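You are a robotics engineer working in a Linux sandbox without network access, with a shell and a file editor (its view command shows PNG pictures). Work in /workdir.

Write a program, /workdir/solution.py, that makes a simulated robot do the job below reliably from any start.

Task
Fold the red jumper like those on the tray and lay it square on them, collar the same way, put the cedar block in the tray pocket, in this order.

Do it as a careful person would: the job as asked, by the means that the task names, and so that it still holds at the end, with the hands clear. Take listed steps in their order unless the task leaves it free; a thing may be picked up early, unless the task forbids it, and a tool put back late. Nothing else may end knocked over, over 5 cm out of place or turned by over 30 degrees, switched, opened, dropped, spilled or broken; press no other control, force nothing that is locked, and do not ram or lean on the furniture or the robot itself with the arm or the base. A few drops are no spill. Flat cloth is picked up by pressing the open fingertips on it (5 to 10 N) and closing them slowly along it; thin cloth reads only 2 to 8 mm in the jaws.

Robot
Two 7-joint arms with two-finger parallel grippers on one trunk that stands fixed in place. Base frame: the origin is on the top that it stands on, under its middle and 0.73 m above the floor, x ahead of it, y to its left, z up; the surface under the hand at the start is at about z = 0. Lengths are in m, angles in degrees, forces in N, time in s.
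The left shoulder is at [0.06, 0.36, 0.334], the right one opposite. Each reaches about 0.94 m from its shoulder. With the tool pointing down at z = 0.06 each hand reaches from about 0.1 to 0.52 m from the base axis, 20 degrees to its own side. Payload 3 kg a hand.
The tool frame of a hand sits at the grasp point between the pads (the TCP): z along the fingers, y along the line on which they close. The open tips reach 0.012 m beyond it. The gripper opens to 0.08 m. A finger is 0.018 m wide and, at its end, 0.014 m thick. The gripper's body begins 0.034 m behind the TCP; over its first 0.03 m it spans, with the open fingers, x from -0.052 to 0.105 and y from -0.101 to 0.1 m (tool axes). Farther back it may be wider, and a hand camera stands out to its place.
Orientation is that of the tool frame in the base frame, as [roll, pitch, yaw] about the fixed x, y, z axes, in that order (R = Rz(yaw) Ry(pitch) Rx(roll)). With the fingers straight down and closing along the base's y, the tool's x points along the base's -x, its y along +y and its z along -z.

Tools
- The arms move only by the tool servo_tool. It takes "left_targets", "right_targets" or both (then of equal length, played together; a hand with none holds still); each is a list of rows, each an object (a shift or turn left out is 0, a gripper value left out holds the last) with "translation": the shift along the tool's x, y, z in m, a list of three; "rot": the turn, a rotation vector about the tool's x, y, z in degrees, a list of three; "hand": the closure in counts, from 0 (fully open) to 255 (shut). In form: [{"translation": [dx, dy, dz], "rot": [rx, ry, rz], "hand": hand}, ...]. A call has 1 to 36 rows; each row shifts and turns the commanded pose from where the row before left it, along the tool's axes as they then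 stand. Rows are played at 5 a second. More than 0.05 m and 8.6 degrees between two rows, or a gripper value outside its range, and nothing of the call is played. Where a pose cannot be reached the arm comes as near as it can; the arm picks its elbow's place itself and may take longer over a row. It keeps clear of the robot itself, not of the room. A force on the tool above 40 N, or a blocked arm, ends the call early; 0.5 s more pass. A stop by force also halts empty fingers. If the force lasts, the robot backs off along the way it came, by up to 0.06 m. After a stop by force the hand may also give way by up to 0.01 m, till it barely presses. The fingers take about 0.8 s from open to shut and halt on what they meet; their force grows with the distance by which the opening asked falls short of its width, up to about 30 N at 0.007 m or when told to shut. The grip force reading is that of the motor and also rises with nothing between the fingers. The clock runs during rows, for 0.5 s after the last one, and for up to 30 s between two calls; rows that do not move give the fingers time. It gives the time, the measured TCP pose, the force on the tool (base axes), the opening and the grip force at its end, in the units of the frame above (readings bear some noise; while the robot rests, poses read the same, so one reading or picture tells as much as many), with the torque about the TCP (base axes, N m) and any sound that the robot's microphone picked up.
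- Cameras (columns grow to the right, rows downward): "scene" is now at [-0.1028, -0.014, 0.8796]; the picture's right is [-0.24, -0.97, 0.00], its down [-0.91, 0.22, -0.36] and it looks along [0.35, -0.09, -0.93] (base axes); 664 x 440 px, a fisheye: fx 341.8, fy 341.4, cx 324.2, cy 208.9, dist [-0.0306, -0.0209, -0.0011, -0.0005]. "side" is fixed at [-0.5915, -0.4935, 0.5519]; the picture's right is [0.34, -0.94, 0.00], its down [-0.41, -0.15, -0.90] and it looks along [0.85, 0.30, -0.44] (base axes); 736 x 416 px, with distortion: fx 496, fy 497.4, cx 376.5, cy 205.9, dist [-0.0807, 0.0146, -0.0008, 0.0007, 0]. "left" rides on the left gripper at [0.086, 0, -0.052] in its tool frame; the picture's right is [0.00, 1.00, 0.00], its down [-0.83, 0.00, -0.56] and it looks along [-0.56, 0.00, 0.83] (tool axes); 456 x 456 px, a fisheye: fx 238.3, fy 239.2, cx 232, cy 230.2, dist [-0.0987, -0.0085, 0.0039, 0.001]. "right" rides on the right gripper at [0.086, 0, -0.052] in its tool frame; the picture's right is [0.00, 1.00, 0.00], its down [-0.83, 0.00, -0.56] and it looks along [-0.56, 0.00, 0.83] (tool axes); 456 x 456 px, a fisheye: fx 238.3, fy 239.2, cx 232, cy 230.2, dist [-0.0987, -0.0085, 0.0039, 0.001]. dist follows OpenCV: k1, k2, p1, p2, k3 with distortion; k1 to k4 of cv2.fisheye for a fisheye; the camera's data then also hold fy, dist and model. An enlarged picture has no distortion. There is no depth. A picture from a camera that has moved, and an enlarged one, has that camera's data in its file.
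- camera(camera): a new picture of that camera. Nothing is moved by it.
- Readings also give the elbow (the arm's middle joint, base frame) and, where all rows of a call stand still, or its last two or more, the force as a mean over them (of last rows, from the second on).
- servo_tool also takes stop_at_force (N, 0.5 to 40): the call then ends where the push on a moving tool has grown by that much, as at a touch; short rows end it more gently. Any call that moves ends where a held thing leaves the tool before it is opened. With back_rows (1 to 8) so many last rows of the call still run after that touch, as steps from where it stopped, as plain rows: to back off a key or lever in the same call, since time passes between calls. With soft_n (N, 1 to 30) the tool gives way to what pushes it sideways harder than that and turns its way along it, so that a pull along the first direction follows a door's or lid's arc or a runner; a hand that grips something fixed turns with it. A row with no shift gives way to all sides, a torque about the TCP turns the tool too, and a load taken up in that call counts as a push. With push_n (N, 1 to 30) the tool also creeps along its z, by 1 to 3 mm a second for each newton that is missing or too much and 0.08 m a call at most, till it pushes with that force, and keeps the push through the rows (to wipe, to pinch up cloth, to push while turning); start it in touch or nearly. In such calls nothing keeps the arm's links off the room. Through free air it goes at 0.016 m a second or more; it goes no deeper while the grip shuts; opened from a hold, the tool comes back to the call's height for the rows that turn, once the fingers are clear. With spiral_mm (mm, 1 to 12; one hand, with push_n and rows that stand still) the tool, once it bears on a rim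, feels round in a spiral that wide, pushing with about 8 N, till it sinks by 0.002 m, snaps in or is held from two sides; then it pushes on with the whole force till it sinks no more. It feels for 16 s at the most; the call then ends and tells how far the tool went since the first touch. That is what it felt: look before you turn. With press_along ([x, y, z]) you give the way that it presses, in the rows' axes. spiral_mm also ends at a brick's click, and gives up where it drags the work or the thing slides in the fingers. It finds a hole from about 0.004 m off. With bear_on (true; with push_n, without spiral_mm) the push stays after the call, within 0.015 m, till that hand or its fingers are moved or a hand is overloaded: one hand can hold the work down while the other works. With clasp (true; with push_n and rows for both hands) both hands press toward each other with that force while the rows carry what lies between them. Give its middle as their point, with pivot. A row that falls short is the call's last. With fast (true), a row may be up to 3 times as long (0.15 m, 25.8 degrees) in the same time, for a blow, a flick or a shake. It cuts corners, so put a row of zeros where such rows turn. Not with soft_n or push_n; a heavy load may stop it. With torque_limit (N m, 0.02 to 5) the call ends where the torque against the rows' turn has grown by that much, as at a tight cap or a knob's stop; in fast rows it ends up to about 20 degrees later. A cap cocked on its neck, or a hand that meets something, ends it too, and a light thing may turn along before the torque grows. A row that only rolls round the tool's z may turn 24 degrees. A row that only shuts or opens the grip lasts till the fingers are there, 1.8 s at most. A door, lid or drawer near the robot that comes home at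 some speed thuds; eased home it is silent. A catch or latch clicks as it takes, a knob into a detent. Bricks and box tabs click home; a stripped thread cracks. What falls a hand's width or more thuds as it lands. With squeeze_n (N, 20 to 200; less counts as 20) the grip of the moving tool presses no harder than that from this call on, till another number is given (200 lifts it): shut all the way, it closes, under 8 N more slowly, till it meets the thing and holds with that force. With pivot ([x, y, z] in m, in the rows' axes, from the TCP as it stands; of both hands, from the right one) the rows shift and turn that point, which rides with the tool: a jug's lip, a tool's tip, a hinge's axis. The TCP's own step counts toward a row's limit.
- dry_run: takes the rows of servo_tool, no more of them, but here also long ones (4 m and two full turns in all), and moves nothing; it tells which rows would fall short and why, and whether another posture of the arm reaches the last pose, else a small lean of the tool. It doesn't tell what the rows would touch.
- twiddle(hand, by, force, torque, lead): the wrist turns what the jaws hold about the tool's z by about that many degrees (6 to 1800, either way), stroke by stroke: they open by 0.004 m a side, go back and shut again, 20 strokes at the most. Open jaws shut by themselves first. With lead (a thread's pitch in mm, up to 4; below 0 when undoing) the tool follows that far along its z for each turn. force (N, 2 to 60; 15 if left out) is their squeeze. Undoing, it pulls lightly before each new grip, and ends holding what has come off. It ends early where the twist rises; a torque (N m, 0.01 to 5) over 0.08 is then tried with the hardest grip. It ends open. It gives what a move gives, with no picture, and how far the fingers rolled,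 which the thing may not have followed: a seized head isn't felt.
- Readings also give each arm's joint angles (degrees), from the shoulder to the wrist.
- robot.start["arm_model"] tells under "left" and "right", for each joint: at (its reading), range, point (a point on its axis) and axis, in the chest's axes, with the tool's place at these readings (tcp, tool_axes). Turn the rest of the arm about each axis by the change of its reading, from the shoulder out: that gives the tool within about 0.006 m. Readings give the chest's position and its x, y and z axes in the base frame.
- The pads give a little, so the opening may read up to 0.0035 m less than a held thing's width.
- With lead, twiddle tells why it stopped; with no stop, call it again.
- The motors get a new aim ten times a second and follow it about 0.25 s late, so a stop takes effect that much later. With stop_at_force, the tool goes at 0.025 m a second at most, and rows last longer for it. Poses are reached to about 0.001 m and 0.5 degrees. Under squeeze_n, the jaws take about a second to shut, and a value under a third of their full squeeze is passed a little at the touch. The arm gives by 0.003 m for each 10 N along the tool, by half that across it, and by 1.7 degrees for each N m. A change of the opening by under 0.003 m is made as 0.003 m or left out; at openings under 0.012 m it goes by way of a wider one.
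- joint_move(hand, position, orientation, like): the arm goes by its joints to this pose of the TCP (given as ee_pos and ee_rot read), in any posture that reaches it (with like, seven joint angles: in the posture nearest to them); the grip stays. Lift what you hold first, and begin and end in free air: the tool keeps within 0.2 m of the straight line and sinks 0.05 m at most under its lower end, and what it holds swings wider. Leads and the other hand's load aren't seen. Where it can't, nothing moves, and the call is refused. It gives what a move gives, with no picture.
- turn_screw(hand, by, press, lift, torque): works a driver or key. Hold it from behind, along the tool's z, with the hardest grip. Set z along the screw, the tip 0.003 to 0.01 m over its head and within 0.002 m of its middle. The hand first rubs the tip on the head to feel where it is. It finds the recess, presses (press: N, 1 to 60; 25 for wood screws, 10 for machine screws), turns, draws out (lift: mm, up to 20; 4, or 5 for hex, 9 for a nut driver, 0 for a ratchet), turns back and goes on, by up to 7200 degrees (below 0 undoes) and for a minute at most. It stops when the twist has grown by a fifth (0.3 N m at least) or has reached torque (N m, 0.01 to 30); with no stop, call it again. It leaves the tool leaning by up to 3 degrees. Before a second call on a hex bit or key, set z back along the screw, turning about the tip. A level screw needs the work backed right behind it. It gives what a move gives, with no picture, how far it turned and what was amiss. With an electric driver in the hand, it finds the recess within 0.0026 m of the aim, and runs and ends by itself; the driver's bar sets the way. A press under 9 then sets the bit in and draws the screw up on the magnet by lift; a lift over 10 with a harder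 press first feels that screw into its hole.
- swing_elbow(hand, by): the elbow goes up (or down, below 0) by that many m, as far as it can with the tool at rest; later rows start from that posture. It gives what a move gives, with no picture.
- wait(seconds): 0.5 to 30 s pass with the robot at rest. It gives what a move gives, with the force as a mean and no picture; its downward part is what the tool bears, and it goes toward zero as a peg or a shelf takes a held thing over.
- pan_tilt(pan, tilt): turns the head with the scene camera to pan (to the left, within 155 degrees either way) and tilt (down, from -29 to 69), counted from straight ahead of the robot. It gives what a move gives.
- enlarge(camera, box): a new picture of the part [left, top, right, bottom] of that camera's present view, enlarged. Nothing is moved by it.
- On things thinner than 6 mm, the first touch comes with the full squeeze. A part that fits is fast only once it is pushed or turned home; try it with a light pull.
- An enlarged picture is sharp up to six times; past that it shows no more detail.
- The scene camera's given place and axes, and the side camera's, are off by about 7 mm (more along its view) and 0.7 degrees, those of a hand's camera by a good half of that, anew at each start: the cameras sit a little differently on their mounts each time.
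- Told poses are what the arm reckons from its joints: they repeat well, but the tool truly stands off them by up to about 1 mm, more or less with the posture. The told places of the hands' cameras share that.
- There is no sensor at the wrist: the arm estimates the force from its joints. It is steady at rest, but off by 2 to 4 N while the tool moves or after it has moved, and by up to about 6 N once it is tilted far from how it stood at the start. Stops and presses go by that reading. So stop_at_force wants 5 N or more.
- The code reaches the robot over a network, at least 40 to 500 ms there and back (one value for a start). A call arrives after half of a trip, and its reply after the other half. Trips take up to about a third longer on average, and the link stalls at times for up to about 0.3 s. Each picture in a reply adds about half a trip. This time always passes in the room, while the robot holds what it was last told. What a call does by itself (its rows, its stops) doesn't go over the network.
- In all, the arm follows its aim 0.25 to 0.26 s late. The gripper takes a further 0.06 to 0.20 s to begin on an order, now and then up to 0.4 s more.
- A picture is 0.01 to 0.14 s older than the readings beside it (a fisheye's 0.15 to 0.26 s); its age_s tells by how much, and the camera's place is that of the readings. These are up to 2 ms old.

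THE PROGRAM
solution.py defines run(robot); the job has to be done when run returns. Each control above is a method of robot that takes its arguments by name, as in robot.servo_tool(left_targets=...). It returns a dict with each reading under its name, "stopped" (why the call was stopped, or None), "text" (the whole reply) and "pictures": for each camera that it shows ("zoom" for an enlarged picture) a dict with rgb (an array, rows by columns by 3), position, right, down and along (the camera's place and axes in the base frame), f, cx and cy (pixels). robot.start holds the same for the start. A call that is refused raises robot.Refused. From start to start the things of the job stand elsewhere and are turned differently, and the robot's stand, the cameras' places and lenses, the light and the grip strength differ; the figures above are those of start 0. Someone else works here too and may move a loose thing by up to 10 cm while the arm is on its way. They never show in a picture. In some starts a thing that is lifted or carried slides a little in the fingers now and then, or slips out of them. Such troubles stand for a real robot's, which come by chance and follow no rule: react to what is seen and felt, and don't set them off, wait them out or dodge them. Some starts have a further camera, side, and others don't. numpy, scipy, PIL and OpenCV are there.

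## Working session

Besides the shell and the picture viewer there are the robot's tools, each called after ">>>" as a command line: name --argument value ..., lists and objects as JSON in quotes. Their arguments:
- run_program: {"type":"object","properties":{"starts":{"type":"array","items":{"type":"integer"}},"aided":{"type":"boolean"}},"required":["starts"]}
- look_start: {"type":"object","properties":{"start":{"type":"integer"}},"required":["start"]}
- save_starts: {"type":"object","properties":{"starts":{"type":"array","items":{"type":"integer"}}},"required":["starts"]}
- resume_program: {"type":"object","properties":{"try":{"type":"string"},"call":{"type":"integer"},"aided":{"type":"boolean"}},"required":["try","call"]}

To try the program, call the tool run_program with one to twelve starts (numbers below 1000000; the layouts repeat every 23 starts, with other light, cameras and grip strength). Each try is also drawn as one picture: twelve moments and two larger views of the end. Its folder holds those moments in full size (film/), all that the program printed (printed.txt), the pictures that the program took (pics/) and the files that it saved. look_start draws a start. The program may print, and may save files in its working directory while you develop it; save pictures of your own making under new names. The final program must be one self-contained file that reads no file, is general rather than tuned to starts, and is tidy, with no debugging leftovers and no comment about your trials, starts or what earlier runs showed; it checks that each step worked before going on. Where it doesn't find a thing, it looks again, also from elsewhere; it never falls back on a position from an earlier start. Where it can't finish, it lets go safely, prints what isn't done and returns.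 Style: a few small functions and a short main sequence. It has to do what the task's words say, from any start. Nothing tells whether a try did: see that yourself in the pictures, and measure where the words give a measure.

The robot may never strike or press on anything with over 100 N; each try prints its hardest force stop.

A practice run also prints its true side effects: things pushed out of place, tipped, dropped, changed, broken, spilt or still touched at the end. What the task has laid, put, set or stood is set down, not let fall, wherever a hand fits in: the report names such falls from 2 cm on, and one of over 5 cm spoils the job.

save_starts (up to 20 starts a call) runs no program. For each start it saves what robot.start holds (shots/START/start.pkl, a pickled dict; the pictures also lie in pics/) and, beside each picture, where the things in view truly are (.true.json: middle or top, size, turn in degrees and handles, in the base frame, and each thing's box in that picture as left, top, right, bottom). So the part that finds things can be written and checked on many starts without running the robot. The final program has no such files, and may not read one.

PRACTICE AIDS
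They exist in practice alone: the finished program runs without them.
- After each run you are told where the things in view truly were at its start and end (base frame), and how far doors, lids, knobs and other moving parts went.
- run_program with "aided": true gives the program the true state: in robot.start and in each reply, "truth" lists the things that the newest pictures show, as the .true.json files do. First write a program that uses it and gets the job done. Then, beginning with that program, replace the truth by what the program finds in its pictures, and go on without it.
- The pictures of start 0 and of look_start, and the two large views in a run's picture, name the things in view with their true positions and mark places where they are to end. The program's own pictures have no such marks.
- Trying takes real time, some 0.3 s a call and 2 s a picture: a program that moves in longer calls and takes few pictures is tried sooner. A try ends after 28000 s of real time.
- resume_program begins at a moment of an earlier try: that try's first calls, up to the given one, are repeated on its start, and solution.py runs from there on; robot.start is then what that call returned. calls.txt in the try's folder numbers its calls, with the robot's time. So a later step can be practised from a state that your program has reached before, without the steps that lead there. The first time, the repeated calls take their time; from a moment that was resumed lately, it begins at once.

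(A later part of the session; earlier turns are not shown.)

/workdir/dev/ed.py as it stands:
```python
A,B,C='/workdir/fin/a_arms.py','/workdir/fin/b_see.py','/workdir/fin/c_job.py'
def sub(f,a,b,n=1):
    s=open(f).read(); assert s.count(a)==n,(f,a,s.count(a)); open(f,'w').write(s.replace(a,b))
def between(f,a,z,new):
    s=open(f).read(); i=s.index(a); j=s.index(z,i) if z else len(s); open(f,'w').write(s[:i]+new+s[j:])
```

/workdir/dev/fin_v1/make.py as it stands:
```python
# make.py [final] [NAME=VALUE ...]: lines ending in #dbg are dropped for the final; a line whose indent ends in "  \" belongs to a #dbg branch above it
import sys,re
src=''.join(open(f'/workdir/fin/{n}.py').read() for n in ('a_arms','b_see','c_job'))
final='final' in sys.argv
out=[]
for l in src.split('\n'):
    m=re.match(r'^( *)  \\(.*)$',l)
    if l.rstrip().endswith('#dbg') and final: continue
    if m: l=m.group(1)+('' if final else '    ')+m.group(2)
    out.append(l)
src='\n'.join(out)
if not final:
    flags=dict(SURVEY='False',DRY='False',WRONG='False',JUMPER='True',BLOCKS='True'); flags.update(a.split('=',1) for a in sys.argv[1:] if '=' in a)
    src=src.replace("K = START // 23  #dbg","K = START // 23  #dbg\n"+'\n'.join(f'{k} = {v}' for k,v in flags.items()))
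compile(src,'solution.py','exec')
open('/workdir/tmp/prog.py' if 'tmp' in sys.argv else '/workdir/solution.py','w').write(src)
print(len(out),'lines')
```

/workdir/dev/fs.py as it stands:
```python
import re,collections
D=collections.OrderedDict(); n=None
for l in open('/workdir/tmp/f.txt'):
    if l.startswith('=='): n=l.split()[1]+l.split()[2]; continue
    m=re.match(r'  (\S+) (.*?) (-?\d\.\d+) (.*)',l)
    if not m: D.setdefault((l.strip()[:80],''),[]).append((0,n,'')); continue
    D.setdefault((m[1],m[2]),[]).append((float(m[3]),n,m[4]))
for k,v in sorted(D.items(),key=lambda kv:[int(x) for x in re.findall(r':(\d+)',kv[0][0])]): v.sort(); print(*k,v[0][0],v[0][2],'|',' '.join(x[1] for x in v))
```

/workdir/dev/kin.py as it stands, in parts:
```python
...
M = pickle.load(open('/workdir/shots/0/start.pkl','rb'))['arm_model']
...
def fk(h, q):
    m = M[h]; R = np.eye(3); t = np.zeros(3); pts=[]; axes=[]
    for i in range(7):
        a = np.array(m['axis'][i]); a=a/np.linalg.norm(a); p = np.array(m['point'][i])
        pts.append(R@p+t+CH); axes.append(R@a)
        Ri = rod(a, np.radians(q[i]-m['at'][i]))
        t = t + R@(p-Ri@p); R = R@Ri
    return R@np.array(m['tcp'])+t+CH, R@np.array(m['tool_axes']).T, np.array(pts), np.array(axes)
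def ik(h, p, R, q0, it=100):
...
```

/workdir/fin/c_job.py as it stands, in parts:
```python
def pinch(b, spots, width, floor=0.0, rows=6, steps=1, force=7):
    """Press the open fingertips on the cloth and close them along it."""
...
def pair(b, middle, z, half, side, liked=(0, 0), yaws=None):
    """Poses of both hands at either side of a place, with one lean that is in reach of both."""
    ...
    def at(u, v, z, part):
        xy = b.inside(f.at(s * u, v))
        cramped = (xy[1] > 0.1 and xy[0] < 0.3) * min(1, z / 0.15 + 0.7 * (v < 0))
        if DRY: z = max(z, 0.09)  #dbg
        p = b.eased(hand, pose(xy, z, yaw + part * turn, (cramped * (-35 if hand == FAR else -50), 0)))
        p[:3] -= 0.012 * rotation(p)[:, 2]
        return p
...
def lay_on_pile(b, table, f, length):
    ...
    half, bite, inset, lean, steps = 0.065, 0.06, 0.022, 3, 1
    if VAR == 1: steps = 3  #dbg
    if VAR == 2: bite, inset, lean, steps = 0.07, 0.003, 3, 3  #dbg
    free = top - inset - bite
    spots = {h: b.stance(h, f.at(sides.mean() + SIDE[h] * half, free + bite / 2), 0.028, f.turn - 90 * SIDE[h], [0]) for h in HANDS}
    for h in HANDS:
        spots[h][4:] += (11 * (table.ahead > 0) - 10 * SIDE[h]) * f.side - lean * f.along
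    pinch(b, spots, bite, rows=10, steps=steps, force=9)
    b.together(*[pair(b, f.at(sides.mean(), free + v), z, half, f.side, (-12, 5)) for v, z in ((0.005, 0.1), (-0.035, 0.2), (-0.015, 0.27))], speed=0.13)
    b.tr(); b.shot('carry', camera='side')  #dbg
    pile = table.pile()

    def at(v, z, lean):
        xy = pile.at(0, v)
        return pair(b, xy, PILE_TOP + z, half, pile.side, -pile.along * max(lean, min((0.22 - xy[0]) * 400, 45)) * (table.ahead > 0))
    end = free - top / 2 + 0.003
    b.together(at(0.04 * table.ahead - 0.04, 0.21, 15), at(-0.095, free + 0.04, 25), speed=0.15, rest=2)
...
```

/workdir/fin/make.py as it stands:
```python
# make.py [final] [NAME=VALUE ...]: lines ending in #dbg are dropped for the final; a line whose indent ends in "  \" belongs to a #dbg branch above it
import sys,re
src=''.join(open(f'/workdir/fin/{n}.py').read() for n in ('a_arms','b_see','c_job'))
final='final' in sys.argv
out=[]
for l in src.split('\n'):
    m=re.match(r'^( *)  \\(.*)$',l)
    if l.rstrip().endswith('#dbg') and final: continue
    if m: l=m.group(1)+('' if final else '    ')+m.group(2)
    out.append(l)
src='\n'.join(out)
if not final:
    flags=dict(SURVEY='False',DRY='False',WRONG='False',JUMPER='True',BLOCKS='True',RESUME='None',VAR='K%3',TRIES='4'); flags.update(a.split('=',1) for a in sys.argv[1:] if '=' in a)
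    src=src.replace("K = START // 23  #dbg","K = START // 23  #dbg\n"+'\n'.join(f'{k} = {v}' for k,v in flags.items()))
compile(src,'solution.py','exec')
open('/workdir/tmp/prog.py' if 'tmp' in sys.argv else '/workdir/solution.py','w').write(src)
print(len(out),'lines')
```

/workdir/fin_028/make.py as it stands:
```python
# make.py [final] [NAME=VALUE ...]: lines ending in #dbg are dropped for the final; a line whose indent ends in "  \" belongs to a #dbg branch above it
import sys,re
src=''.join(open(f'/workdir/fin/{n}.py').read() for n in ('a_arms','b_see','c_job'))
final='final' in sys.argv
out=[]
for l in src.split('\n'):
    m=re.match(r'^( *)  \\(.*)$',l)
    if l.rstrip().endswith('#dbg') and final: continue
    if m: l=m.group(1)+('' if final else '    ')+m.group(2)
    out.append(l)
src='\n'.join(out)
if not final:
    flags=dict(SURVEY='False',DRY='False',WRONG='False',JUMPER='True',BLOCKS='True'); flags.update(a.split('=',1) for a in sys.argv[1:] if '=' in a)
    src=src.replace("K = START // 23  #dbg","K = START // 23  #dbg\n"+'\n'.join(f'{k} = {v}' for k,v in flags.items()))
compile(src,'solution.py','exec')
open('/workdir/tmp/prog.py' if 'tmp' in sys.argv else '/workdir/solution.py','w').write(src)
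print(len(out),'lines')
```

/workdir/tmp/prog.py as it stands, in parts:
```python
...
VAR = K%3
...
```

```bash
cd /workdir; cat dev/kin.py; cat > dev/sweep.py <<'E'
__name__='x'; exec(open('/workdir/dev/col.py').read())
TOOL_DOWN = np.diag([-1.0, 1.0, -1.0])
def rotation(p):
    return (Rot.from_rotvec([p[5], -p[4], 0], degrees=True) * Rot.from_euler("z", p[3], degrees=True)).as_matrix() @ TOOL_DOWN
print(M['left']['range'])
rng=np.random.default_rng(0); LO,HI=np.array(M['left']['range']).T
for p in ([0.33,0.34,0.02,-90,-3,-10],[0.33,0.34,0.08,-90,-3,-10],[0.30,0.27,0.02,-90,-3,-10],[0.30,0.27,0.08,-90,-3,-10],[0.35,0.36,0.08,-90,-3,-10]):
    S=[]
    for i in range(150):
        q0=np.array([rng.uniform(-120,120),rng.uniform(-60,60),rng.uniform(-120,120),155,rng.uniform(-120,120),rng.uniform(-30,60),rng.uniform(-170,60)])
        q,e=ik('left',np.array(p[:3]),rotation(p),q0)
        if e<5e-4: S.append(q)
    print(p); seen=[]
    for q in sorted(S,key=lambda q:q[4]):
        if any(np.abs(q-s).max()<22 for s in seen): continue
        seen.append(q); x,R,P,A=fk('left',q); print('  ',q.round().astype(int),'elb',P[3].round(2),'wr',P[4].round(2))
E
python3 dev/sweep.py
```

```text
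import numpy as np
from scipy.spatial.transform import Rotation as Rot
import pickle
M = pickle.load(open('/workdir/shots/0/start.pkl','rb'))['arm_model']
CH = np.array([0,0,0.334])
def rod(a, t):
    K = np.array([[0,-a[2],a[1]],[a[2],0,-a[0]],[-a[1],a[0],0]])
    return np.eye(3)+np.sin(t)*K+(1-np.cos(t))*K@K
def fk(h, q):
    m = M[h]; R = np.eye(3); t = np.zeros(3); pts=[]; axes=[]
    for i in range(7):
        a = np.array(m['axis'][i]); a=a/np.linalg.norm(a); p = np.array(m['point'][i])
        pts.append(R@p+t+CH); axes.append(R@a)
        Ri = rod(a, np.radians(q[i]-m['at'][i]))
        t = t + R@(p-Ri@p); R = R@Ri
    return R@np.array(m['tcp'])+t+CH, R@np.array(m['tool_axes']).T, np.array(pts), np.array(axes)
def ik(h, p, R, q0, it=100):
    q = np.array(q0,float); lo,hi = np.array(M[h]['range']).T
    for _ in range(it):
        x,Rx,pts,axes = fk(h,q)
        e = np.r_[p-x, 0.3*Rot.from_matrix(R@Rx.T).as_rotvec()]
        if np.linalg.norm(e)<3e-4: break
        J = np.vstack([np.cross(axes,x-pts).T, 0.3*axes.T])
        free = np.ones(7)
        for _ in range(3):
            Jf = J*free
            dq = np.degrees(Jf.T@np.linalg.solve(Jf@Jf.T+1e-4*np.eye(6), e))
            hit = ((q>=hi-1e-6)&(dq>0))|((q<=lo+1e-6)&(dq<0))
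            if not hit.any(): break
            free[hit]=0
        q = np.clip(q+dq*min(1,10/np.abs(dq).max()),lo,hi)
    return q, np.linalg.norm(e)
[[-164.0, 164.0], [-99.0, 99.0], [-164.0, 164.0], [6.0, 174.0], [-164.0, 164.0], [-33.0, 179.0], [-209.0, 119.0]]
[0.33, 0.34, 0.02, -90, -3, -10]
   [ -20   28   11  143 -163  -15   64] elb [0.27 0.42 0.58] wr [0.42 0.41 0.21]
   [  -5   26  -11  149 -128  -17   23] elb [0.27 0.39 0.58] wr [0.37 0.46 0.21]
   [  64  -86 -116  165 -105   73  -42] elb [-0.01  0.68  0.32] wr [0.28 0.44 0.22]
   [  24   31  -40  155 -100  -29   -2] elb [0.28 0.32 0.57] wr [0.34 0.46 0.21]
   [-107   69   64  164 -100   57  -38] elb [0.04 0.68 0.41] wr [0.29 0.44 0.21]
   [  76  -63 -116  164  -98   51  -37] elb [0.06 0.67 0.44] wr [0.29 0.45 0.21]
   [-150  -34  135  155  -97  -33   -4] elb [0.29 0.3  0.56] wr [0.33 0.46 0.21]
   [-93  47  59 163 -91  33 -36] elb [0.12 0.62 0.52] wr [0.29 0.45 0.21]
   [  95  -39 -125  163  -88   24  -36] elb [0.15 0.59 0.55] wr [0.29 0.45 0.21]
   [-67  27  41 164 -78  10 -40] elb [0.19 0.52 0.59] wr [0.28 0.44 0.21]
   [-45  20  25 168 -54   0 -57] elb [0.21 0.46 0.61] wr [0.27 0.42 0.22]
   [ 139  -18 -155  170  -39   -2  -69] elb [0.21 0.45 0.61] wr [0.26 0.41 0.22]
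   [-40  18  27 172 -24  -2 -79] elb [0.21 0.44 0.61] wr [0.25 0.39 0.23]
   [-40  17  34 173   1  -3 -97] elb [0.21 0.43 0.62] wr [0.25 0.37 0.23]
   [ 141  -17 -140  172   23   -3 -113] elb [0.21 0.42 0.62] wr [0.26 0.34 0.23]
   [ -38   17   41  171   30   -2 -118] elb [0.21 0.41 0.62] wr [0.26 0.34 0.23]
   [ 151  -17 -142  168   55    0 -137] elb [0.22 0.39 0.62] wr [0.28 0.31 0.24]
   [ -27   16   37  168   57    1 -139] elb [0.22 0.39 0.62] wr [0.28 0.31 0.24]
   [  -3   14   16  165   74    7 -151] elb [0.22 0.35 0.62] wr [0.3  0.3  0.24]
   [  20   14   -6  164   80   12 -155] elb [0.21 0.31 0.62] wr [0.3  0.3  0.24]
   [-148  -15  164  164   82   15 -156] elb [0.21 0.3  0.62] wr [0.31 0.3  0.24]
   [-120  -20  138  163   87   23 -157] elb [0.19 0.25 0.61] wr [0.31 0.3  0.24]
   [  70   24  -51  163   90   29 -158] elb [0.18 0.22 0.6 ] wr [0.31 0.3  0.24]
   [ -94  -36  117  164   95   42 -157] elb [0.15 0.15 0.57] wr [0.31 0.3  0.24]
   [ -60   48   66  155   97  -33 -189] elb [0.25 0.54 0.52] wr [0.36 0.29 0.24]
   [  93   46  -68  164   98   53 -156] elb [0.12 0.11 0.53] wr [0.3  0.3  0.24]
   [ -80  -61  110  165  103   67 -153] elb [0.08 0.06 0.46] wr [0.3  0.3  0.24]
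   [ -68  -89  112  166  114   94 -145] elb [0.01 0.04 0.31] wr [0.29 0.3  0.24]
   [ -45   34   53  151  120  -19 -208] elb [0.26 0.47 0.57] wr [0.38 0.3  0.23]
   [ 135  -34 -128  151  121  -19 -209] elb [0.26 0.47 0.57] wr [0.38 0.3  0.23]
   [-34  30  37 145 150 -15 119] elb [0.27 0.44 0.57] wr [0.42 0.33 0.23]
   [ 146  -30 -143  145  150  -15  119] elb [0.27 0.44 0.57] wr [0.42 0.33 0.23]
[0.33, 0.34, 0.08, -90, -3, -10]
   [ -19   17   11  146 -163  -23   66] elb [0.22 0.4  0.61] wr [0.42 0.41 0.27]
   [  10   17  -23  149 -142  -26   41] elb [0.23 0.36 0.61] wr [0.4  0.44 0.27]
   [  31   21  -46  151 -127  -30   26] elb [0.23 0.33 0.61] wr [0.38 0.45 0.27]
   [-142  -23  126  153 -122  -33   21] elb [0.24 0.31 0.6 ] wr [0.37 0.46 0.27]
   [  57  -99 -106  169  -99   91  -43] elb [-0.04  0.66  0.26] wr [0.28 0.44 0.28]
   [-121   90   76  169  -95   82  -43] elb [-0.03  0.67  0.32] wr [0.28 0.44 0.28]
   [  64  -70 -101  169  -87   62  -42] elb [-0.    0.67  0.43] wr [0.28 0.44 0.28]
   [-115   65   79  169  -85   58  -43] elb [0.01 0.66 0.45] wr [0.28 0.44 0.28]
   [ 69 -43 -98 170 -73  37 -47] elb [0.06 0.6  0.56] wr [0.28 0.44 0.28]
   [-111   40   82  170  -71   35  -48] elb [0.06 0.59 0.57] wr [0.28 0.43 0.28]
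   [ 70 -22 -91 173 -47  19 -63] elb [0.1  0.5  0.63] wr [0.26 0.42 0.28]
   [-110   22   89  173  -46   18  -64] elb [0.1  0.5  0.63] wr [0.26 0.41 0.28]
   [   1   -5    8  174   42   17 -122] elb [0.11 0.35 0.66] wr [0.27 0.33 0.3 ]
   [ 156    6 -145  173   48   19 -126] elb [0.11 0.33 0.66] wr [0.27 0.32 0.3 ]
   [ -34   -7   45  173   50   20 -128] elb [0.11 0.32 0.65] wr [0.27 0.32 0.3 ]
   [ -54  -10   67  172   58   23 -133] elb [0.11 0.3  0.65] wr [0.28 0.32 0.3 ]
   [ 118   14 -104  171   64   27 -137] elb [0.1  0.27 0.65] wr [0.28 0.31 0.3 ]
   [ -70  -40   90  169   82   51 -146] elb [0.07 0.14 0.58] wr [0.29 0.3  0.3 ]
   [ 110   44  -89  169   84   55 -147] elb [0.06 0.13 0.56] wr [0.29 0.3  0.3 ]
   [ -69  -66   94  169   92   75 -147] elb [0.03 0.06 0.46] wr [0.29 0.3  0.3 ]
   [ 112   70  -85  169   94   80 -147] elb [0.02 0.05 0.43] wr [0.29 0.3  0.3 ]
   [ -65  -91   99  169  102   99 -145] elb [0.   0.04 0.32] wr [0.29 0.31 0.3 ]
   [-55  26  59 147 151 -24 119] elb [0.22 0.46 0.6 ] wr [0.42 0.33 0.29]
   [ 125  -26 -121  147  151  -24  119] elb [0.22 0.46 0.6 ] wr [0.42 0.33 0.29]
[0.3, 0.27, 0.02, -90, -3, -10]
   [ -12   26   17  148 -164  -10   78] elb [0.27 0.38 0.58] wr [0.4  0.32 0.22]
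   [ -10   25    9  151 -139  -10   47] elb [0.27 0.38 0.59] wr [0.38 0.36 0.21]
   [  65  -99 -124  170 -117   86  -33] elb [-0.    0.67  0.24] wr [0.26 0.38 0.21]
   [ -13   23    5  159 -107   -8   10] elb [0.25 0.4  0.59] wr [0.33 0.39 0.21]
   [ -95   68   62  167 -105   54  -22] elb [0.11 0.67 0.42] wr [0.28 0.39 0.21]
   [  89  -61 -118  167 -103   46  -20] elb [0.13 0.66 0.46] wr [0.28 0.39 0.21]
   [-74  40  54 165 -98  24 -14] elb [0.19 0.57 0.54] wr [0.29 0.39 0.21]
   [ 111  -36 -129  165  -97   19  -13] elb [0.2  0.55 0.56] wr [0.29 0.39 0.21]
   [ 151  -23 -161  163  -96   -2   -5] elb [0.24 0.43 0.6 ] wr [0.3  0.39 0.21]
   [-48  27  35 164 -96   6  -9] elb [0.23 0.48 0.59] wr [0.3  0.39 0.21]
   [ 30  26 -33 164 -85 -24  -7] elb [0.26 0.3  0.59] wr [0.3  0.39 0.21]
   [-164  -23  159  164  -85  -18  -10] elb [0.25 0.33 0.6 ] wr [0.3  0.39 0.21]
   [-135  -32  134  163  -84  -33   -4] elb [0.26 0.25 0.57] wr [0.3  0.39 0.21]
   [  3  21  -9 166 -80 -13 -16] elb [0.25 0.36 0.6 ] wr [0.29 0.39 0.21]
   [ -9  18   6 172 -50 -10 -44] elb [0.24 0.38 0.61] wr [0.25 0.37 0.22]
   [ -31   22   50  174   37  -10 -109] elb [0.23 0.39 0.61] wr [0.23 0.28 0.23]
   [ 148  -22 -129  174   40  -10 -112] elb [0.23 0.39 0.61] wr [0.23 0.27 0.23]
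   [ -32   24   55  171   59  -11 -127] elb [0.24 0.39 0.6 ] wr [0.24 0.25 0.24]
   [ -34   29   59  165   81  -15 -150] elb [0.26 0.41 0.59] wr [0.27 0.23 0.24]
   [ 133  -48 -112  163   84  -33 -160] elb [0.29 0.5  0.52] wr [0.28 0.22 0.24]
   [  -6   18   35  163   95    0 -157] elb [0.22 0.33 0.61] wr [0.28 0.23 0.24]
   [  22   14    9  164   96    8 -155] elb [0.2  0.29 0.62] wr [0.27 0.23 0.24]
   [-131  -14  164  165   97   14 -153] elb [0.18 0.26 0.62] wr [0.27 0.23 0.24]
   [  56   15  -23  165   97   16 -153] elb [0.17 0.25 0.62] wr [0.27 0.23 0.24]
   [  80   20  -44  165   98   24 -150] elb [0.15 0.21 0.61] wr [0.27 0.23 0.24]
   [ -86  -26  124  166  100   31 -148] elb [0.12 0.18 0.6 ] wr [0.27 0.23 0.24]
   [ 110   42  -67  167  104   48 -144] elb [0.05 0.11 0.55] wr [0.26 0.24 0.24]
   [ -61  -57  111  168  108   63 -140] elb [-0.01  0.08  0.48] wr [0.25 0.24 0.24]
   [ 159  -25 -132  159  109   -8 -176] elb [0.25 0.37 0.6 ] wr [0.3  0.22 0.24]
   [ -21   26   47  157  117   -9 -185] elb [0.26 0.37 0.59] wr [0.32 0.22 0.24]
   [ -41  -99  119  172  127  103 -123] elb [-0.12  0.11  0.24] wr [0.24 0.26 0.24]
   [ -19   26   41  152  137  -10 -209] elb [0.26 0.37 0.59] wr [0.35 0.23 0.23]
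   [ 164  -27 -149  148  163  -10  119] elb [0.27 0.38 0.58] wr [0.39 0.26 0.23]
   [-16  27  31 148 163 -10 119] elb [0.27 0.38 0.58] wr [0.39 0.26 0.23]
[0.3, 0.27, 0.08, -90, -3, -10]
   [ -15   14   21  150 -164  -19   81] elb [0.22 0.37 0.62] wr [0.4  0.32 0.28]
   [   3   13   -1  152 -148  -20   62] elb [0.21 0.35 0.62] wr [0.39 0.35 0.27]
   [-163  -13  163  154 -139  -21   51] elb [0.21 0.34 0.62] wr [0.38 0.36 0.27]
   [  28   14  -28  155 -133  -23   44] elb [0.21 0.33 0.62] wr [0.37 0.37 0.27]
   [  49   17  -51  158 -120  -27   31] elb [0.2  0.29 0.62] wr [0.36 0.38 0.27]
   [-123  -21  121  159 -114  -30   25] elb [0.2  0.27 0.61] wr [0.35 0.38 0.27]
   [  66  -99 -110  173 -103   90  -30] elb [0.   0.67 0.26] wr [0.27 0.38 0.27]
   [-112   93   72  173 -101   83  -29] elb [0.01 0.68 0.29] wr [0.27 0.38 0.27]
   [-105   68   78  173  -91   59  -27] elb [0.06 0.67 0.44] wr [0.27 0.38 0.27]
   [  76  -61 -101  173  -88   52  -27] elb [0.07 0.65 0.48] wr [0.27 0.38 0.27]
   [-100   42   82  173  -80   34  -29] elb [0.1  0.59 0.56] wr [0.27 0.38 0.27]
   [ 82 -33 -97 174 -72  25 -33] elb [0.11 0.55 0.6 ] wr [0.26 0.38 0.27]
   [ -36  -14   69  174   72   24 -127] elb [0.07 0.27 0.65] wr [0.24 0.25 0.3 ]
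   [ 144   14 -111  174   72   24 -127] elb [0.07 0.27 0.65] wr [0.24 0.25 0.3 ]
   [ -48  -39   88  173   87   49 -133] elb [-0.01  0.16  0.58] wr [0.25 0.25 0.3 ]
   [ -47  -70   95  173   99   78 -131] elb [-0.08  0.08  0.44] wr [0.24 0.25 0.3 ]
   [ 135   87  -80  174  105   94 -128] elb [-0.11  0.08  0.34] wr [0.24 0.25 0.3 ]
   [ -58   41   83  160  110  -33 -182] elb [0.24 0.5  0.56] wr [0.31 0.22 0.3 ]
   [ 122  -41  -97  160  110  -33 -182] elb [0.24 0.5  0.56] wr [0.31 0.22 0.3 ]
   [ 129  -28 -106  155  134  -22 -205] elb [0.23 0.44 0.6 ] wr [0.35 0.23 0.3 ]
   [ -50   27   73  155  135  -22 -207] elb [0.23 0.44 0.6 ] wr [0.35 0.23 0.3 ]
[0.35, 0.36, 0.08, -90, -3, -10]
   [ -18   19    7  142 -164  -25   64] elb [0.23 0.41 0.61] wr [0.44 0.43 0.27]
   [   5   19  -20  144 -146  -28   44] elb [0.24 0.37 0.61] wr [0.42 0.46 0.27]
   [-153  -24  135  147 -129  -33   26] elb [0.25 0.33 0.6 ] wr [0.4  0.47 0.27]
   [  27   24  -45  147 -129  -33   26] elb [0.25 0.33 0.6 ] wr [0.4  0.47 0.27]
   [  58  -99 -104  165  -97   90  -46] elb [-0.04  0.66  0.26] wr [0.3  0.46 0.28]
   [  64  -71 -101  165  -86   64  -45] elb [0.   0.67 0.42] wr [0.3  0.46 0.28]
   [-111   49   80  166  -74   43  -49] elb [0.05 0.62 0.53] wr [0.29 0.45 0.28]
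   [ 70 -41 -99 167 -69  36 -52] elb [0.06 0.59 0.56] wr [0.29 0.45 0.28]
   [-107   23   84  170  -46   21  -67] elb [0.1  0.51 0.62] wr [0.28 0.43 0.28]
   [ 73 -21 -94 170 -41  19 -70] elb [0.1  0.5  0.63] wr [0.28 0.43 0.28]
   [ 70 -14 -84 172 -18  15 -86] elb [0.11 0.45 0.64] wr [0.27 0.4  0.29]
   [-113   11  102  173   -7   14  -93] elb [0.12 0.43 0.65] wr [0.27 0.39 0.29]
   [  63   -9  -71  173    4   14 -101] elb [0.12 0.41 0.65] wr [0.27 0.38 0.29]
   [-134    5  133  172   24   16 -114] elb [0.12 0.38 0.65] wr [0.28 0.36 0.29]
   [  45   -5  -45  172   25   16 -115] elb [0.12 0.38 0.65] wr [0.28 0.36 0.29]
   [  24   -3  -23  171   31   17 -119] elb [0.13 0.37 0.65] wr [0.28 0.35 0.3 ]
   [   3   -3    0  171   35   18 -122] elb [0.13 0.36 0.65] wr [0.29 0.35 0.3 ]
   [ 160    3 -157  171   38   18 -124] elb [0.13 0.35 0.65] wr [0.29 0.35 0.3 ]
   [ -25   -3   29  171   39   19 -125] elb [0.13 0.35 0.65] wr [0.29 0.35 0.3 ]
   [ -48   -4   53  170   44   20 -128] elb [0.13 0.34 0.65] wr [0.29 0.34 0.3 ]
   [ 120    6 -114  170   47   21 -130] elb [0.13 0.32 0.65] wr [0.29 0.34 0.3 ]
   [ -71   -9   78  169   54   24 -134] elb [0.13 0.3  0.65] wr [0.3  0.34 0.3 ]
   [ 102   20  -91  167   67   34 -143] elb [0.12 0.24 0.63] wr [0.31 0.33 0.3 ]
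   [ -79  -32   92  166   76   45 -147] elb [0.11 0.18 0.6 ] wr [0.31 0.32 0.3 ]
   [ 102   49  -86  165   84   60 -150] elb [0.09 0.11 0.54] wr [0.32 0.32 0.3 ]
   [ -77  -61   95  165   89   71 -151] elb [0.08 0.07 0.48] wr [0.32 0.32 0.3 ]
   [ -74  -91   98  165  101   99 -149] elb [0.05 0.03 0.31] wr [0.32 0.32 0.3 ]
   [ 107   98  -81  166  103  105 -148] elb [0.04 0.04 0.28] wr [0.31 0.32 0.3 ]
   [-57  29  59 144 147 -28 119] elb [0.22 0.48 0.59] wr [0.44 0.35 0.29]
   [ 123  -29 -121  144  147  -28  119] elb [0.22 0.48 0.59] wr [0.44 0.35 0.29]<string>:31: RuntimeWarning: divide by zero encountered in scalar divide
```

```bash
cd /workdir; python3 - <<'E'
exec(open('/workdir/dev/ed.py').read())
between(C,"    half, bite, inset, lean, steps = 0.065","    pinch(b, spots, bite, rows=10",'''    half, bite, inset, lean, steps = 0.065, 0.06, 0.022, 3, 1
    if VAR == 1: steps = 3  #dbg
    if VAR == 2: bite, inset, lean, steps = 0.07, 0.003, 3, 3  #dbg
    if table.ahead < 0: bite, inset, lean, steps = (0.07, 0.055, 0.07)[VAR], 0.003, 8, (3, 3, 1)[VAR]  #dbg
    free = top - inset - bite
    spots = pair(b, f.at(sides.mean(), free + bite / 2), 0.028, half, f.side, -lean * f.along)
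''')
E
export OMP_NUM_THREADS=1; python3 fin/make.py tmp DRY=True BLOCKS=False; python3 dev/fake.py all > tmp/f.txt 2>&1; python3 dev/fs.py; V=1 python3 dev/fake.py 8,16 | grep -E "lay_on"
```

```text
937 lines
lay_on_pile:765/pinch:551 arms w56-w7 -0.002 [[0.4, 0.46, 0.12], [0.4, 0.33, 0.12]] | 16A 0A 10A 11A 13A 14A 18A 1A 21A 22A 4A 5A 7A 20A 9A
lay_on_pile:765/pinch:553 arms w56-w7 -0.023 [[0.4, 0.45, 0.02], [0.4, 0.31, 0.02]] | 0A 11A 18A 22A 4A 5A 10A 13A 14A 16A 1A 21A 7A 20A 9A 17B 6B 15B 2B 19B 3B 12B
lay_on_pile:765/pinch:554 arms w56-w7 -0.023 [[0.4, 0.45, 0.02], [0.4, 0.31, 0.02]] | 0A 11A 18A 22A 4A 5A 10A 13A 14A 16A 1A 21A 7A 20A 9A 17B 6B 15B 2B 19B 3B 12B
lay_on_pile:766 arms w56-w7 -0.012 [[0.4, 0.45, 0.04], [0.4, 0.31, 0.04]] | 18A 0A 11A 16A 22A 4A 5A 10A 13A 7A 14A 1A 21A 20A 9A
lay_on_pile:781 SWING near 0.0 [[0.36, 0.14, 0.26], [0.36, -0.26, 0.26]] | 15B
face_jumper:904/search:537 SWING far 0.0 [[0.4, 0.45, 0.29], [0.4, -0.28, 0.24]] | 13A
face_jumper:904/search:537 near backwall -0.013 [[0.34, 0.4, 0.3], [0.48, 0.09, 0.32]] | 19B
face_jumper:904/search:539 near backwall -0.013 [[0.34, 0.4, 0.3], [0.4, -0.28, 0.24]] | 19B
  lay_on_pile:765/pinch:551 arms w56-w7 -0.002 [[0.4, 0.46, 0.12], [0.4, 0.33, 0.12]]
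  lay_on_pile:765/pinch:553 arms w56-w7 -0.022 [[0.4, 0.46, 0.02], [0.4, 0.33, 0.02]]
  lay_on_pile:765/pinch:554 arms w56-w7 -0.022 [[0.4, 0.46, 0.02], [0.4, 0.33, 0.02]]
  lay_on_pile:766 arms w56-w7 -0.011 [[0.41, 0.46, 0.04], [0.41, 0.33, 0.04]]
joint lay_on_pile:752/search:539 [0.33 0.2  0.34] [ 31 -30  -5 145   6  83  25] [ 0.4  -0.28  0.24] [ 13 -28   0 161   0  46 -57]
joint lay_on_pile:765/pinch:551 [0.32 0.27 0.12] [ 21 -11  -7 167  18  41 -90] [ 0.4  -0.28  0.24] [ 13 -28   0 161   0  46 -57]
joint lay_on_pile:765/pinch:551 [0.32 0.27 0.12] [ 21 -11  -7 167  18  41 -90] [0.32 0.14 0.12] [ 50  22   9 125  26  35 -53]
servo lay_on_pile:765/pinch:553 [0.32 0.26 0.02] [  24   12   -2  164   48   21 -116] [0.32 0.13 0.02] [ 50  35  11 122  29  26 -58]
servo lay_on_pile:765/pinch:554 [0.32 0.26 0.02] [  24   12   -2  164   48   21 -116] [0.32 0.13 0.02] [ 50  35  11 122  29  26 -58]
servo lay_on_pile:766 [0.27 0.27 0.27] [ 27 -34 -10 158   5  86 -72] [0.27 0.14 0.27] [ 32   5  25 126  43  59 -59]
servo lay_on_pile:774 [ 0.38 -0.07  0.2 ] [ 43   7   9 134  10  32 -49] [ 0.38 -0.2   0.2 ] [ 16 -22  10 164  23  34 -81]
servo lay_on_pile:776 [ 0.27 -0.07  0.1 ] [ 37  16  20 138  44  36 -73] [ 0.27 -0.2   0.1 ] [ 20  -6  12 167  28  42 -81]
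servo lay_on_pile:778 [ 0.27 -0.07  0.1 ] [ 37  16  20 138  44  36 -73] [ 0.27 -0.2   0.1 ] [ 20  -6  12 167  28  42 -81]
servo lay_on_pile:780 [ 0.19 -0.06  0.2 ] [ 32  -7  32 152  79  44 -94] [ 0.19 -0.19  0.2 ] [ 27 -31  20 167  17  74 -56]
servo lay_on_pile:781 [0.36 0.07 0.26] [  9 -20  36 148  15  50 -38] [ 0.36 -0.33  0.26] [  4 -32   1 159   1  65 -65]
joint lay_on_pile:752/search:539 [0.43 0.39 0.34] [ -5 -31   0 148   0  63  -5] [ 0.4  -0.28  0.24] [ 13 -28   0 161   0  46 -57]
servo lay_on_pile:752/search:539 [0.5  0.39 0.34] [ -5  -9   1 125  -1  80  -3] [ 0.4  -0.28  0.24] [ 13 -28   0 161   0  46 -57]
servo lay_on_pile:765/pinch:551 [0.44 0.39 0.34] [ -5 -31   0 148   0  63  -5] [ 0.4  -0.28  0.24] [ 13 -28   0 161   0  46 -57]
joint lay_on_pile:765/pinch:551 [0.4  0.46 0.12] [ -13   -4   -3  162   25   24 -130] [ 0.4  -0.28  0.24] [ 13 -28   0 161   0  46 -57]
servo lay_on_pile:765/pinch:551 [0.4  0.46 0.12] [ -13   -4   -3  162   25   24 -130] [0.4  0.33 0.12] [ 51  50  16  79 -14  43 -20]
joint lay_on_pile:765/pinch:551 [0.4  0.46 0.12] [ -13   -4   -3  162   25   24 -130] [0.4  0.33 0.12] [ 62  49   1  79   2  42 -29]
servo lay_on_pile:765/pinch:553 [0.4  0.46 0.02] [ -16   17    5  156   54   11 -155] [0.4  0.33 0.02] [ 62  59   1  75   2  35 -29]
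servo lay_on_pile:765/pinch:554 [0.4  0.46 0.02] [ -16   17    5  156   54   11 -155] [0.4  0.33 0.02] [ 62  59   1  75   2  35 -29]
servo lay_on_pile:766 [0.45 0.46 0.27] [   4  -15  -18  143   -2   63 -102] [0.45 0.33 0.27] [ 50  46  11  62   9  65 -36]
servo lay_on_pile:774 [0.14 0.17 0.19] [ 34 -22  11 167  31  79 -77] [0.11 0.04 0.19] [ 52  -7  16 155  73  54 -68]
servo lay_on_pile:776 [0.24 0.14 0.1 ] [ 32  -5  11 165  34  43 -90] [0.21 0.02 0.1 ] [ 49   7  14 151  56  31 -66]
servo lay_on_pile:778 [0.24 0.14 0.1 ] [ 32  -5  11 165  34  43 -90] [0.21 0.02 0.1 ] [ 49   7  14 151  56  31 -66]
servo lay_on_pile:780 [0.32 0.13 0.2 ] [ 28 -19  10 160  23  46 -81] [0.29 0.   0.2 ] [ 48  -9   8 153  27  33 -45]
servo lay_on_pile:781 [0.36 0.28 0.26] [  7 -32   8 159   4  62 -59] [ 0.36 -0.12  0.26] [ 34 -23   5 154   3  49 -33]
```

```bash
cd /workdir; python3 - <<'E'
exec(open('/workdir/dev/ed.py').read())
sub(C,"0.028, half, f.side, -lean * f.along)","0.028, half, f.side, 10 * f.side - lean * f.along)")
sub(C,"z, half, f.side, (-12, 5)) for v","z, half, f.side, (-12, 8)) for v")
E
export OMP_NUM_THREADS=1; python3 fin/make.py tmp DRY=True BLOCKS=False; python3 dev/fake.py all > tmp/f.txt 2>&1; python3 dev/fs.py; V=1 python3 dev/fake.py 8,2,16,1 | grep -E "lay_on.*(pinch|766)"
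```

```text
937 lines
lay_on_pile:780 SWING near 0.0 [[0.21, 0.01, 0.2], [0.23, -0.12, 0.2]] | 2B
lay_on_pile:781 SWING near 0.0 [[0.36, 0.12, 0.26], [0.36, -0.28, 0.26]] | 12B 17B 19B 3B 6B 8B
face_jumper:904/search:537 SWING far 0.0 [[0.4, 0.45, 0.29], [0.4, -0.28, 0.24]] | 13A
face_jumper:904/search:537 near backwall -0.013 [[0.34, 0.4, 0.3], [0.48, 0.09, 0.32]] | 19B
face_jumper:904/search:539 near backwall -0.013 [[0.34, 0.4, 0.3], [0.4, -0.28, 0.24]] | 19B
joint lay_on_pile:765/pinch:551 [0.32 0.27 0.12] [ 20 -11  -1 167   2  40 -73] [ 0.4  -0.28  0.24] [ 13 -28   0 161   0  46 -57]
joint lay_on_pile:765/pinch:551 [0.32 0.27 0.12] [ 20 -11  -1 167   2  40 -73] [0.32 0.14 0.12] [ 42  21  19 131  45  22 -71]
servo lay_on_pile:765/pinch:553 [0.32 0.26 0.02] [ 20  12   1 167   8  14 -77] [0.32 0.13 0.02] [ 40  36  23 126  50  12 -82]
servo lay_on_pile:765/pinch:554 [0.32 0.26 0.02] [ 20  12   1 167   8  14 -77] [0.32 0.13 0.02] [ 40  36  23 126  50  12 -82]
servo lay_on_pile:766 [0.27 0.27 0.27] [ 17 -33  -1 158   9  86 -76] [0.27 0.14 0.27] [ 35   5  22 126  44  59 -59]
joint lay_on_pile:765/pinch:551 [0.36 0.35 0.12] [  2 -10   0 167   0  31 -89] [ 0.4  -0.28  0.24] [ 13 -28   0 161   0  46 -57]
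joint lay_on_pile:765/pinch:551 [0.36 0.35 0.12] [  2 -10   0 167   0  31 -89] [0.36 0.22 0.12] [ 45  32  17 113  20  24 -49]
servo lay_on_pile:765/pinch:553 [0.36 0.35 0.02] [  2  13   0 165   2   9 -89] [0.36 0.22 0.02] [ 45  44  17 110  20  16 -53]
servo lay_on_pile:765/pinch:554 [0.36 0.35 0.02] [  2  13   0 165   2   9 -89] [0.36 0.22 0.02] [ 45  44  17 110  20  16 -53]
servo lay_on_pile:766 [0.31 0.35 0.27] [ -1 -32   0 157   5  81 -93] [0.31 0.22 0.27] [ 37  20  25 106  25  58 -43]
servo lay_on_pile:765/pinch:551 [0.44 0.38 0.34] [ -3 -30   0 147   0  63  -3] [ 0.4  -0.28  0.24] [ 13 -28   0 161   0  46 -57]
joint lay_on_pile:765/pinch:551 [0.41 0.45 0.12] [ -13   -5    0  165    2   17 -105] [ 0.4  -0.28  0.24] [ 13 -28   0 161   0  46 -57]
servo lay_on_pile:765/pinch:551 [0.41 0.45 0.12] [ -13   -5    0  165    2   17 -105] [0.41 0.31 0.12] [ 51  46  13  90  -3  26 -29]
joint lay_on_pile:765/pinch:551 [0.41 0.45 0.12] [ -13   -5    0  165    2   17 -105] [0.41 0.32 0.12] [ 56  45   7  90   6  26 -34]
servo lay_on_pile:765/pinch:553 [0.41 0.45 0.02] [ -15   18    2  161    6   -2 -109] [0.41 0.31 0.02] [ 56  56   7  86   6  20 -36]
servo lay_on_pile:765/pinch:554 [0.41 0.45 0.02] [ -15   18    2  161    6   -2 -109] [0.41 0.31 0.02] [ 56  56   7  86   6  20 -36]
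servo lay_on_pile:766 [0.45 0.44 0.27] [  -6  -13   -6  141   -2   65 -101] [0.45 0.31 0.27] [ 45  44  16  67  10  63 -38]
servo lay_on_pile:765/pinch:551 [0.44 0.39 0.34] [ -5 -31   0 148   0  63  -5] [ 0.4  -0.28  0.24] [ 13 -28   0 161   0  46 -57]
joint lay_on_pile:765/pinch:551 [0.4  0.46 0.12] [ -15   -5    0  165    2   17 -108] [ 0.4  -0.28  0.24] [ 13 -28   0 161   0  46 -57]
servo lay_on_pile:765/pinch:551 [0.4  0.46 0.12] [ -15   -5    0  165    2   17 -108] [0.4  0.33 0.12] [ 51  47  13  88  -4  27 -28]
joint lay_on_pile:765/pinch:551 [0.4  0.46 0.12] [ -15   -5    0  165    2   17 -108] [0.4  0.33 0.12] [ 57  46   7  88   5  27 -33]
servo lay_on_pile:765/pinch:553 [0.4  0.46 0.02] [ -17   18    3  162    7   -2 -112] [0.4  0.33 0.02] [ 57  58   7  83   5  21 -34]
servo lay_on_pile:765/pinch:554 [0.4  0.46 0.02] [ -17   18    3  162    7   -2 -112] [0.4  0.33 0.02] [ 57  58   7  83   5  21 -34]
servo lay_on_pile:766 [0.45 0.46 0.27] [  -6  -14   -7  141   -2   65 -102] [0.45 0.33 0.27] [ 47  46  16  63  10  64 -37]
```

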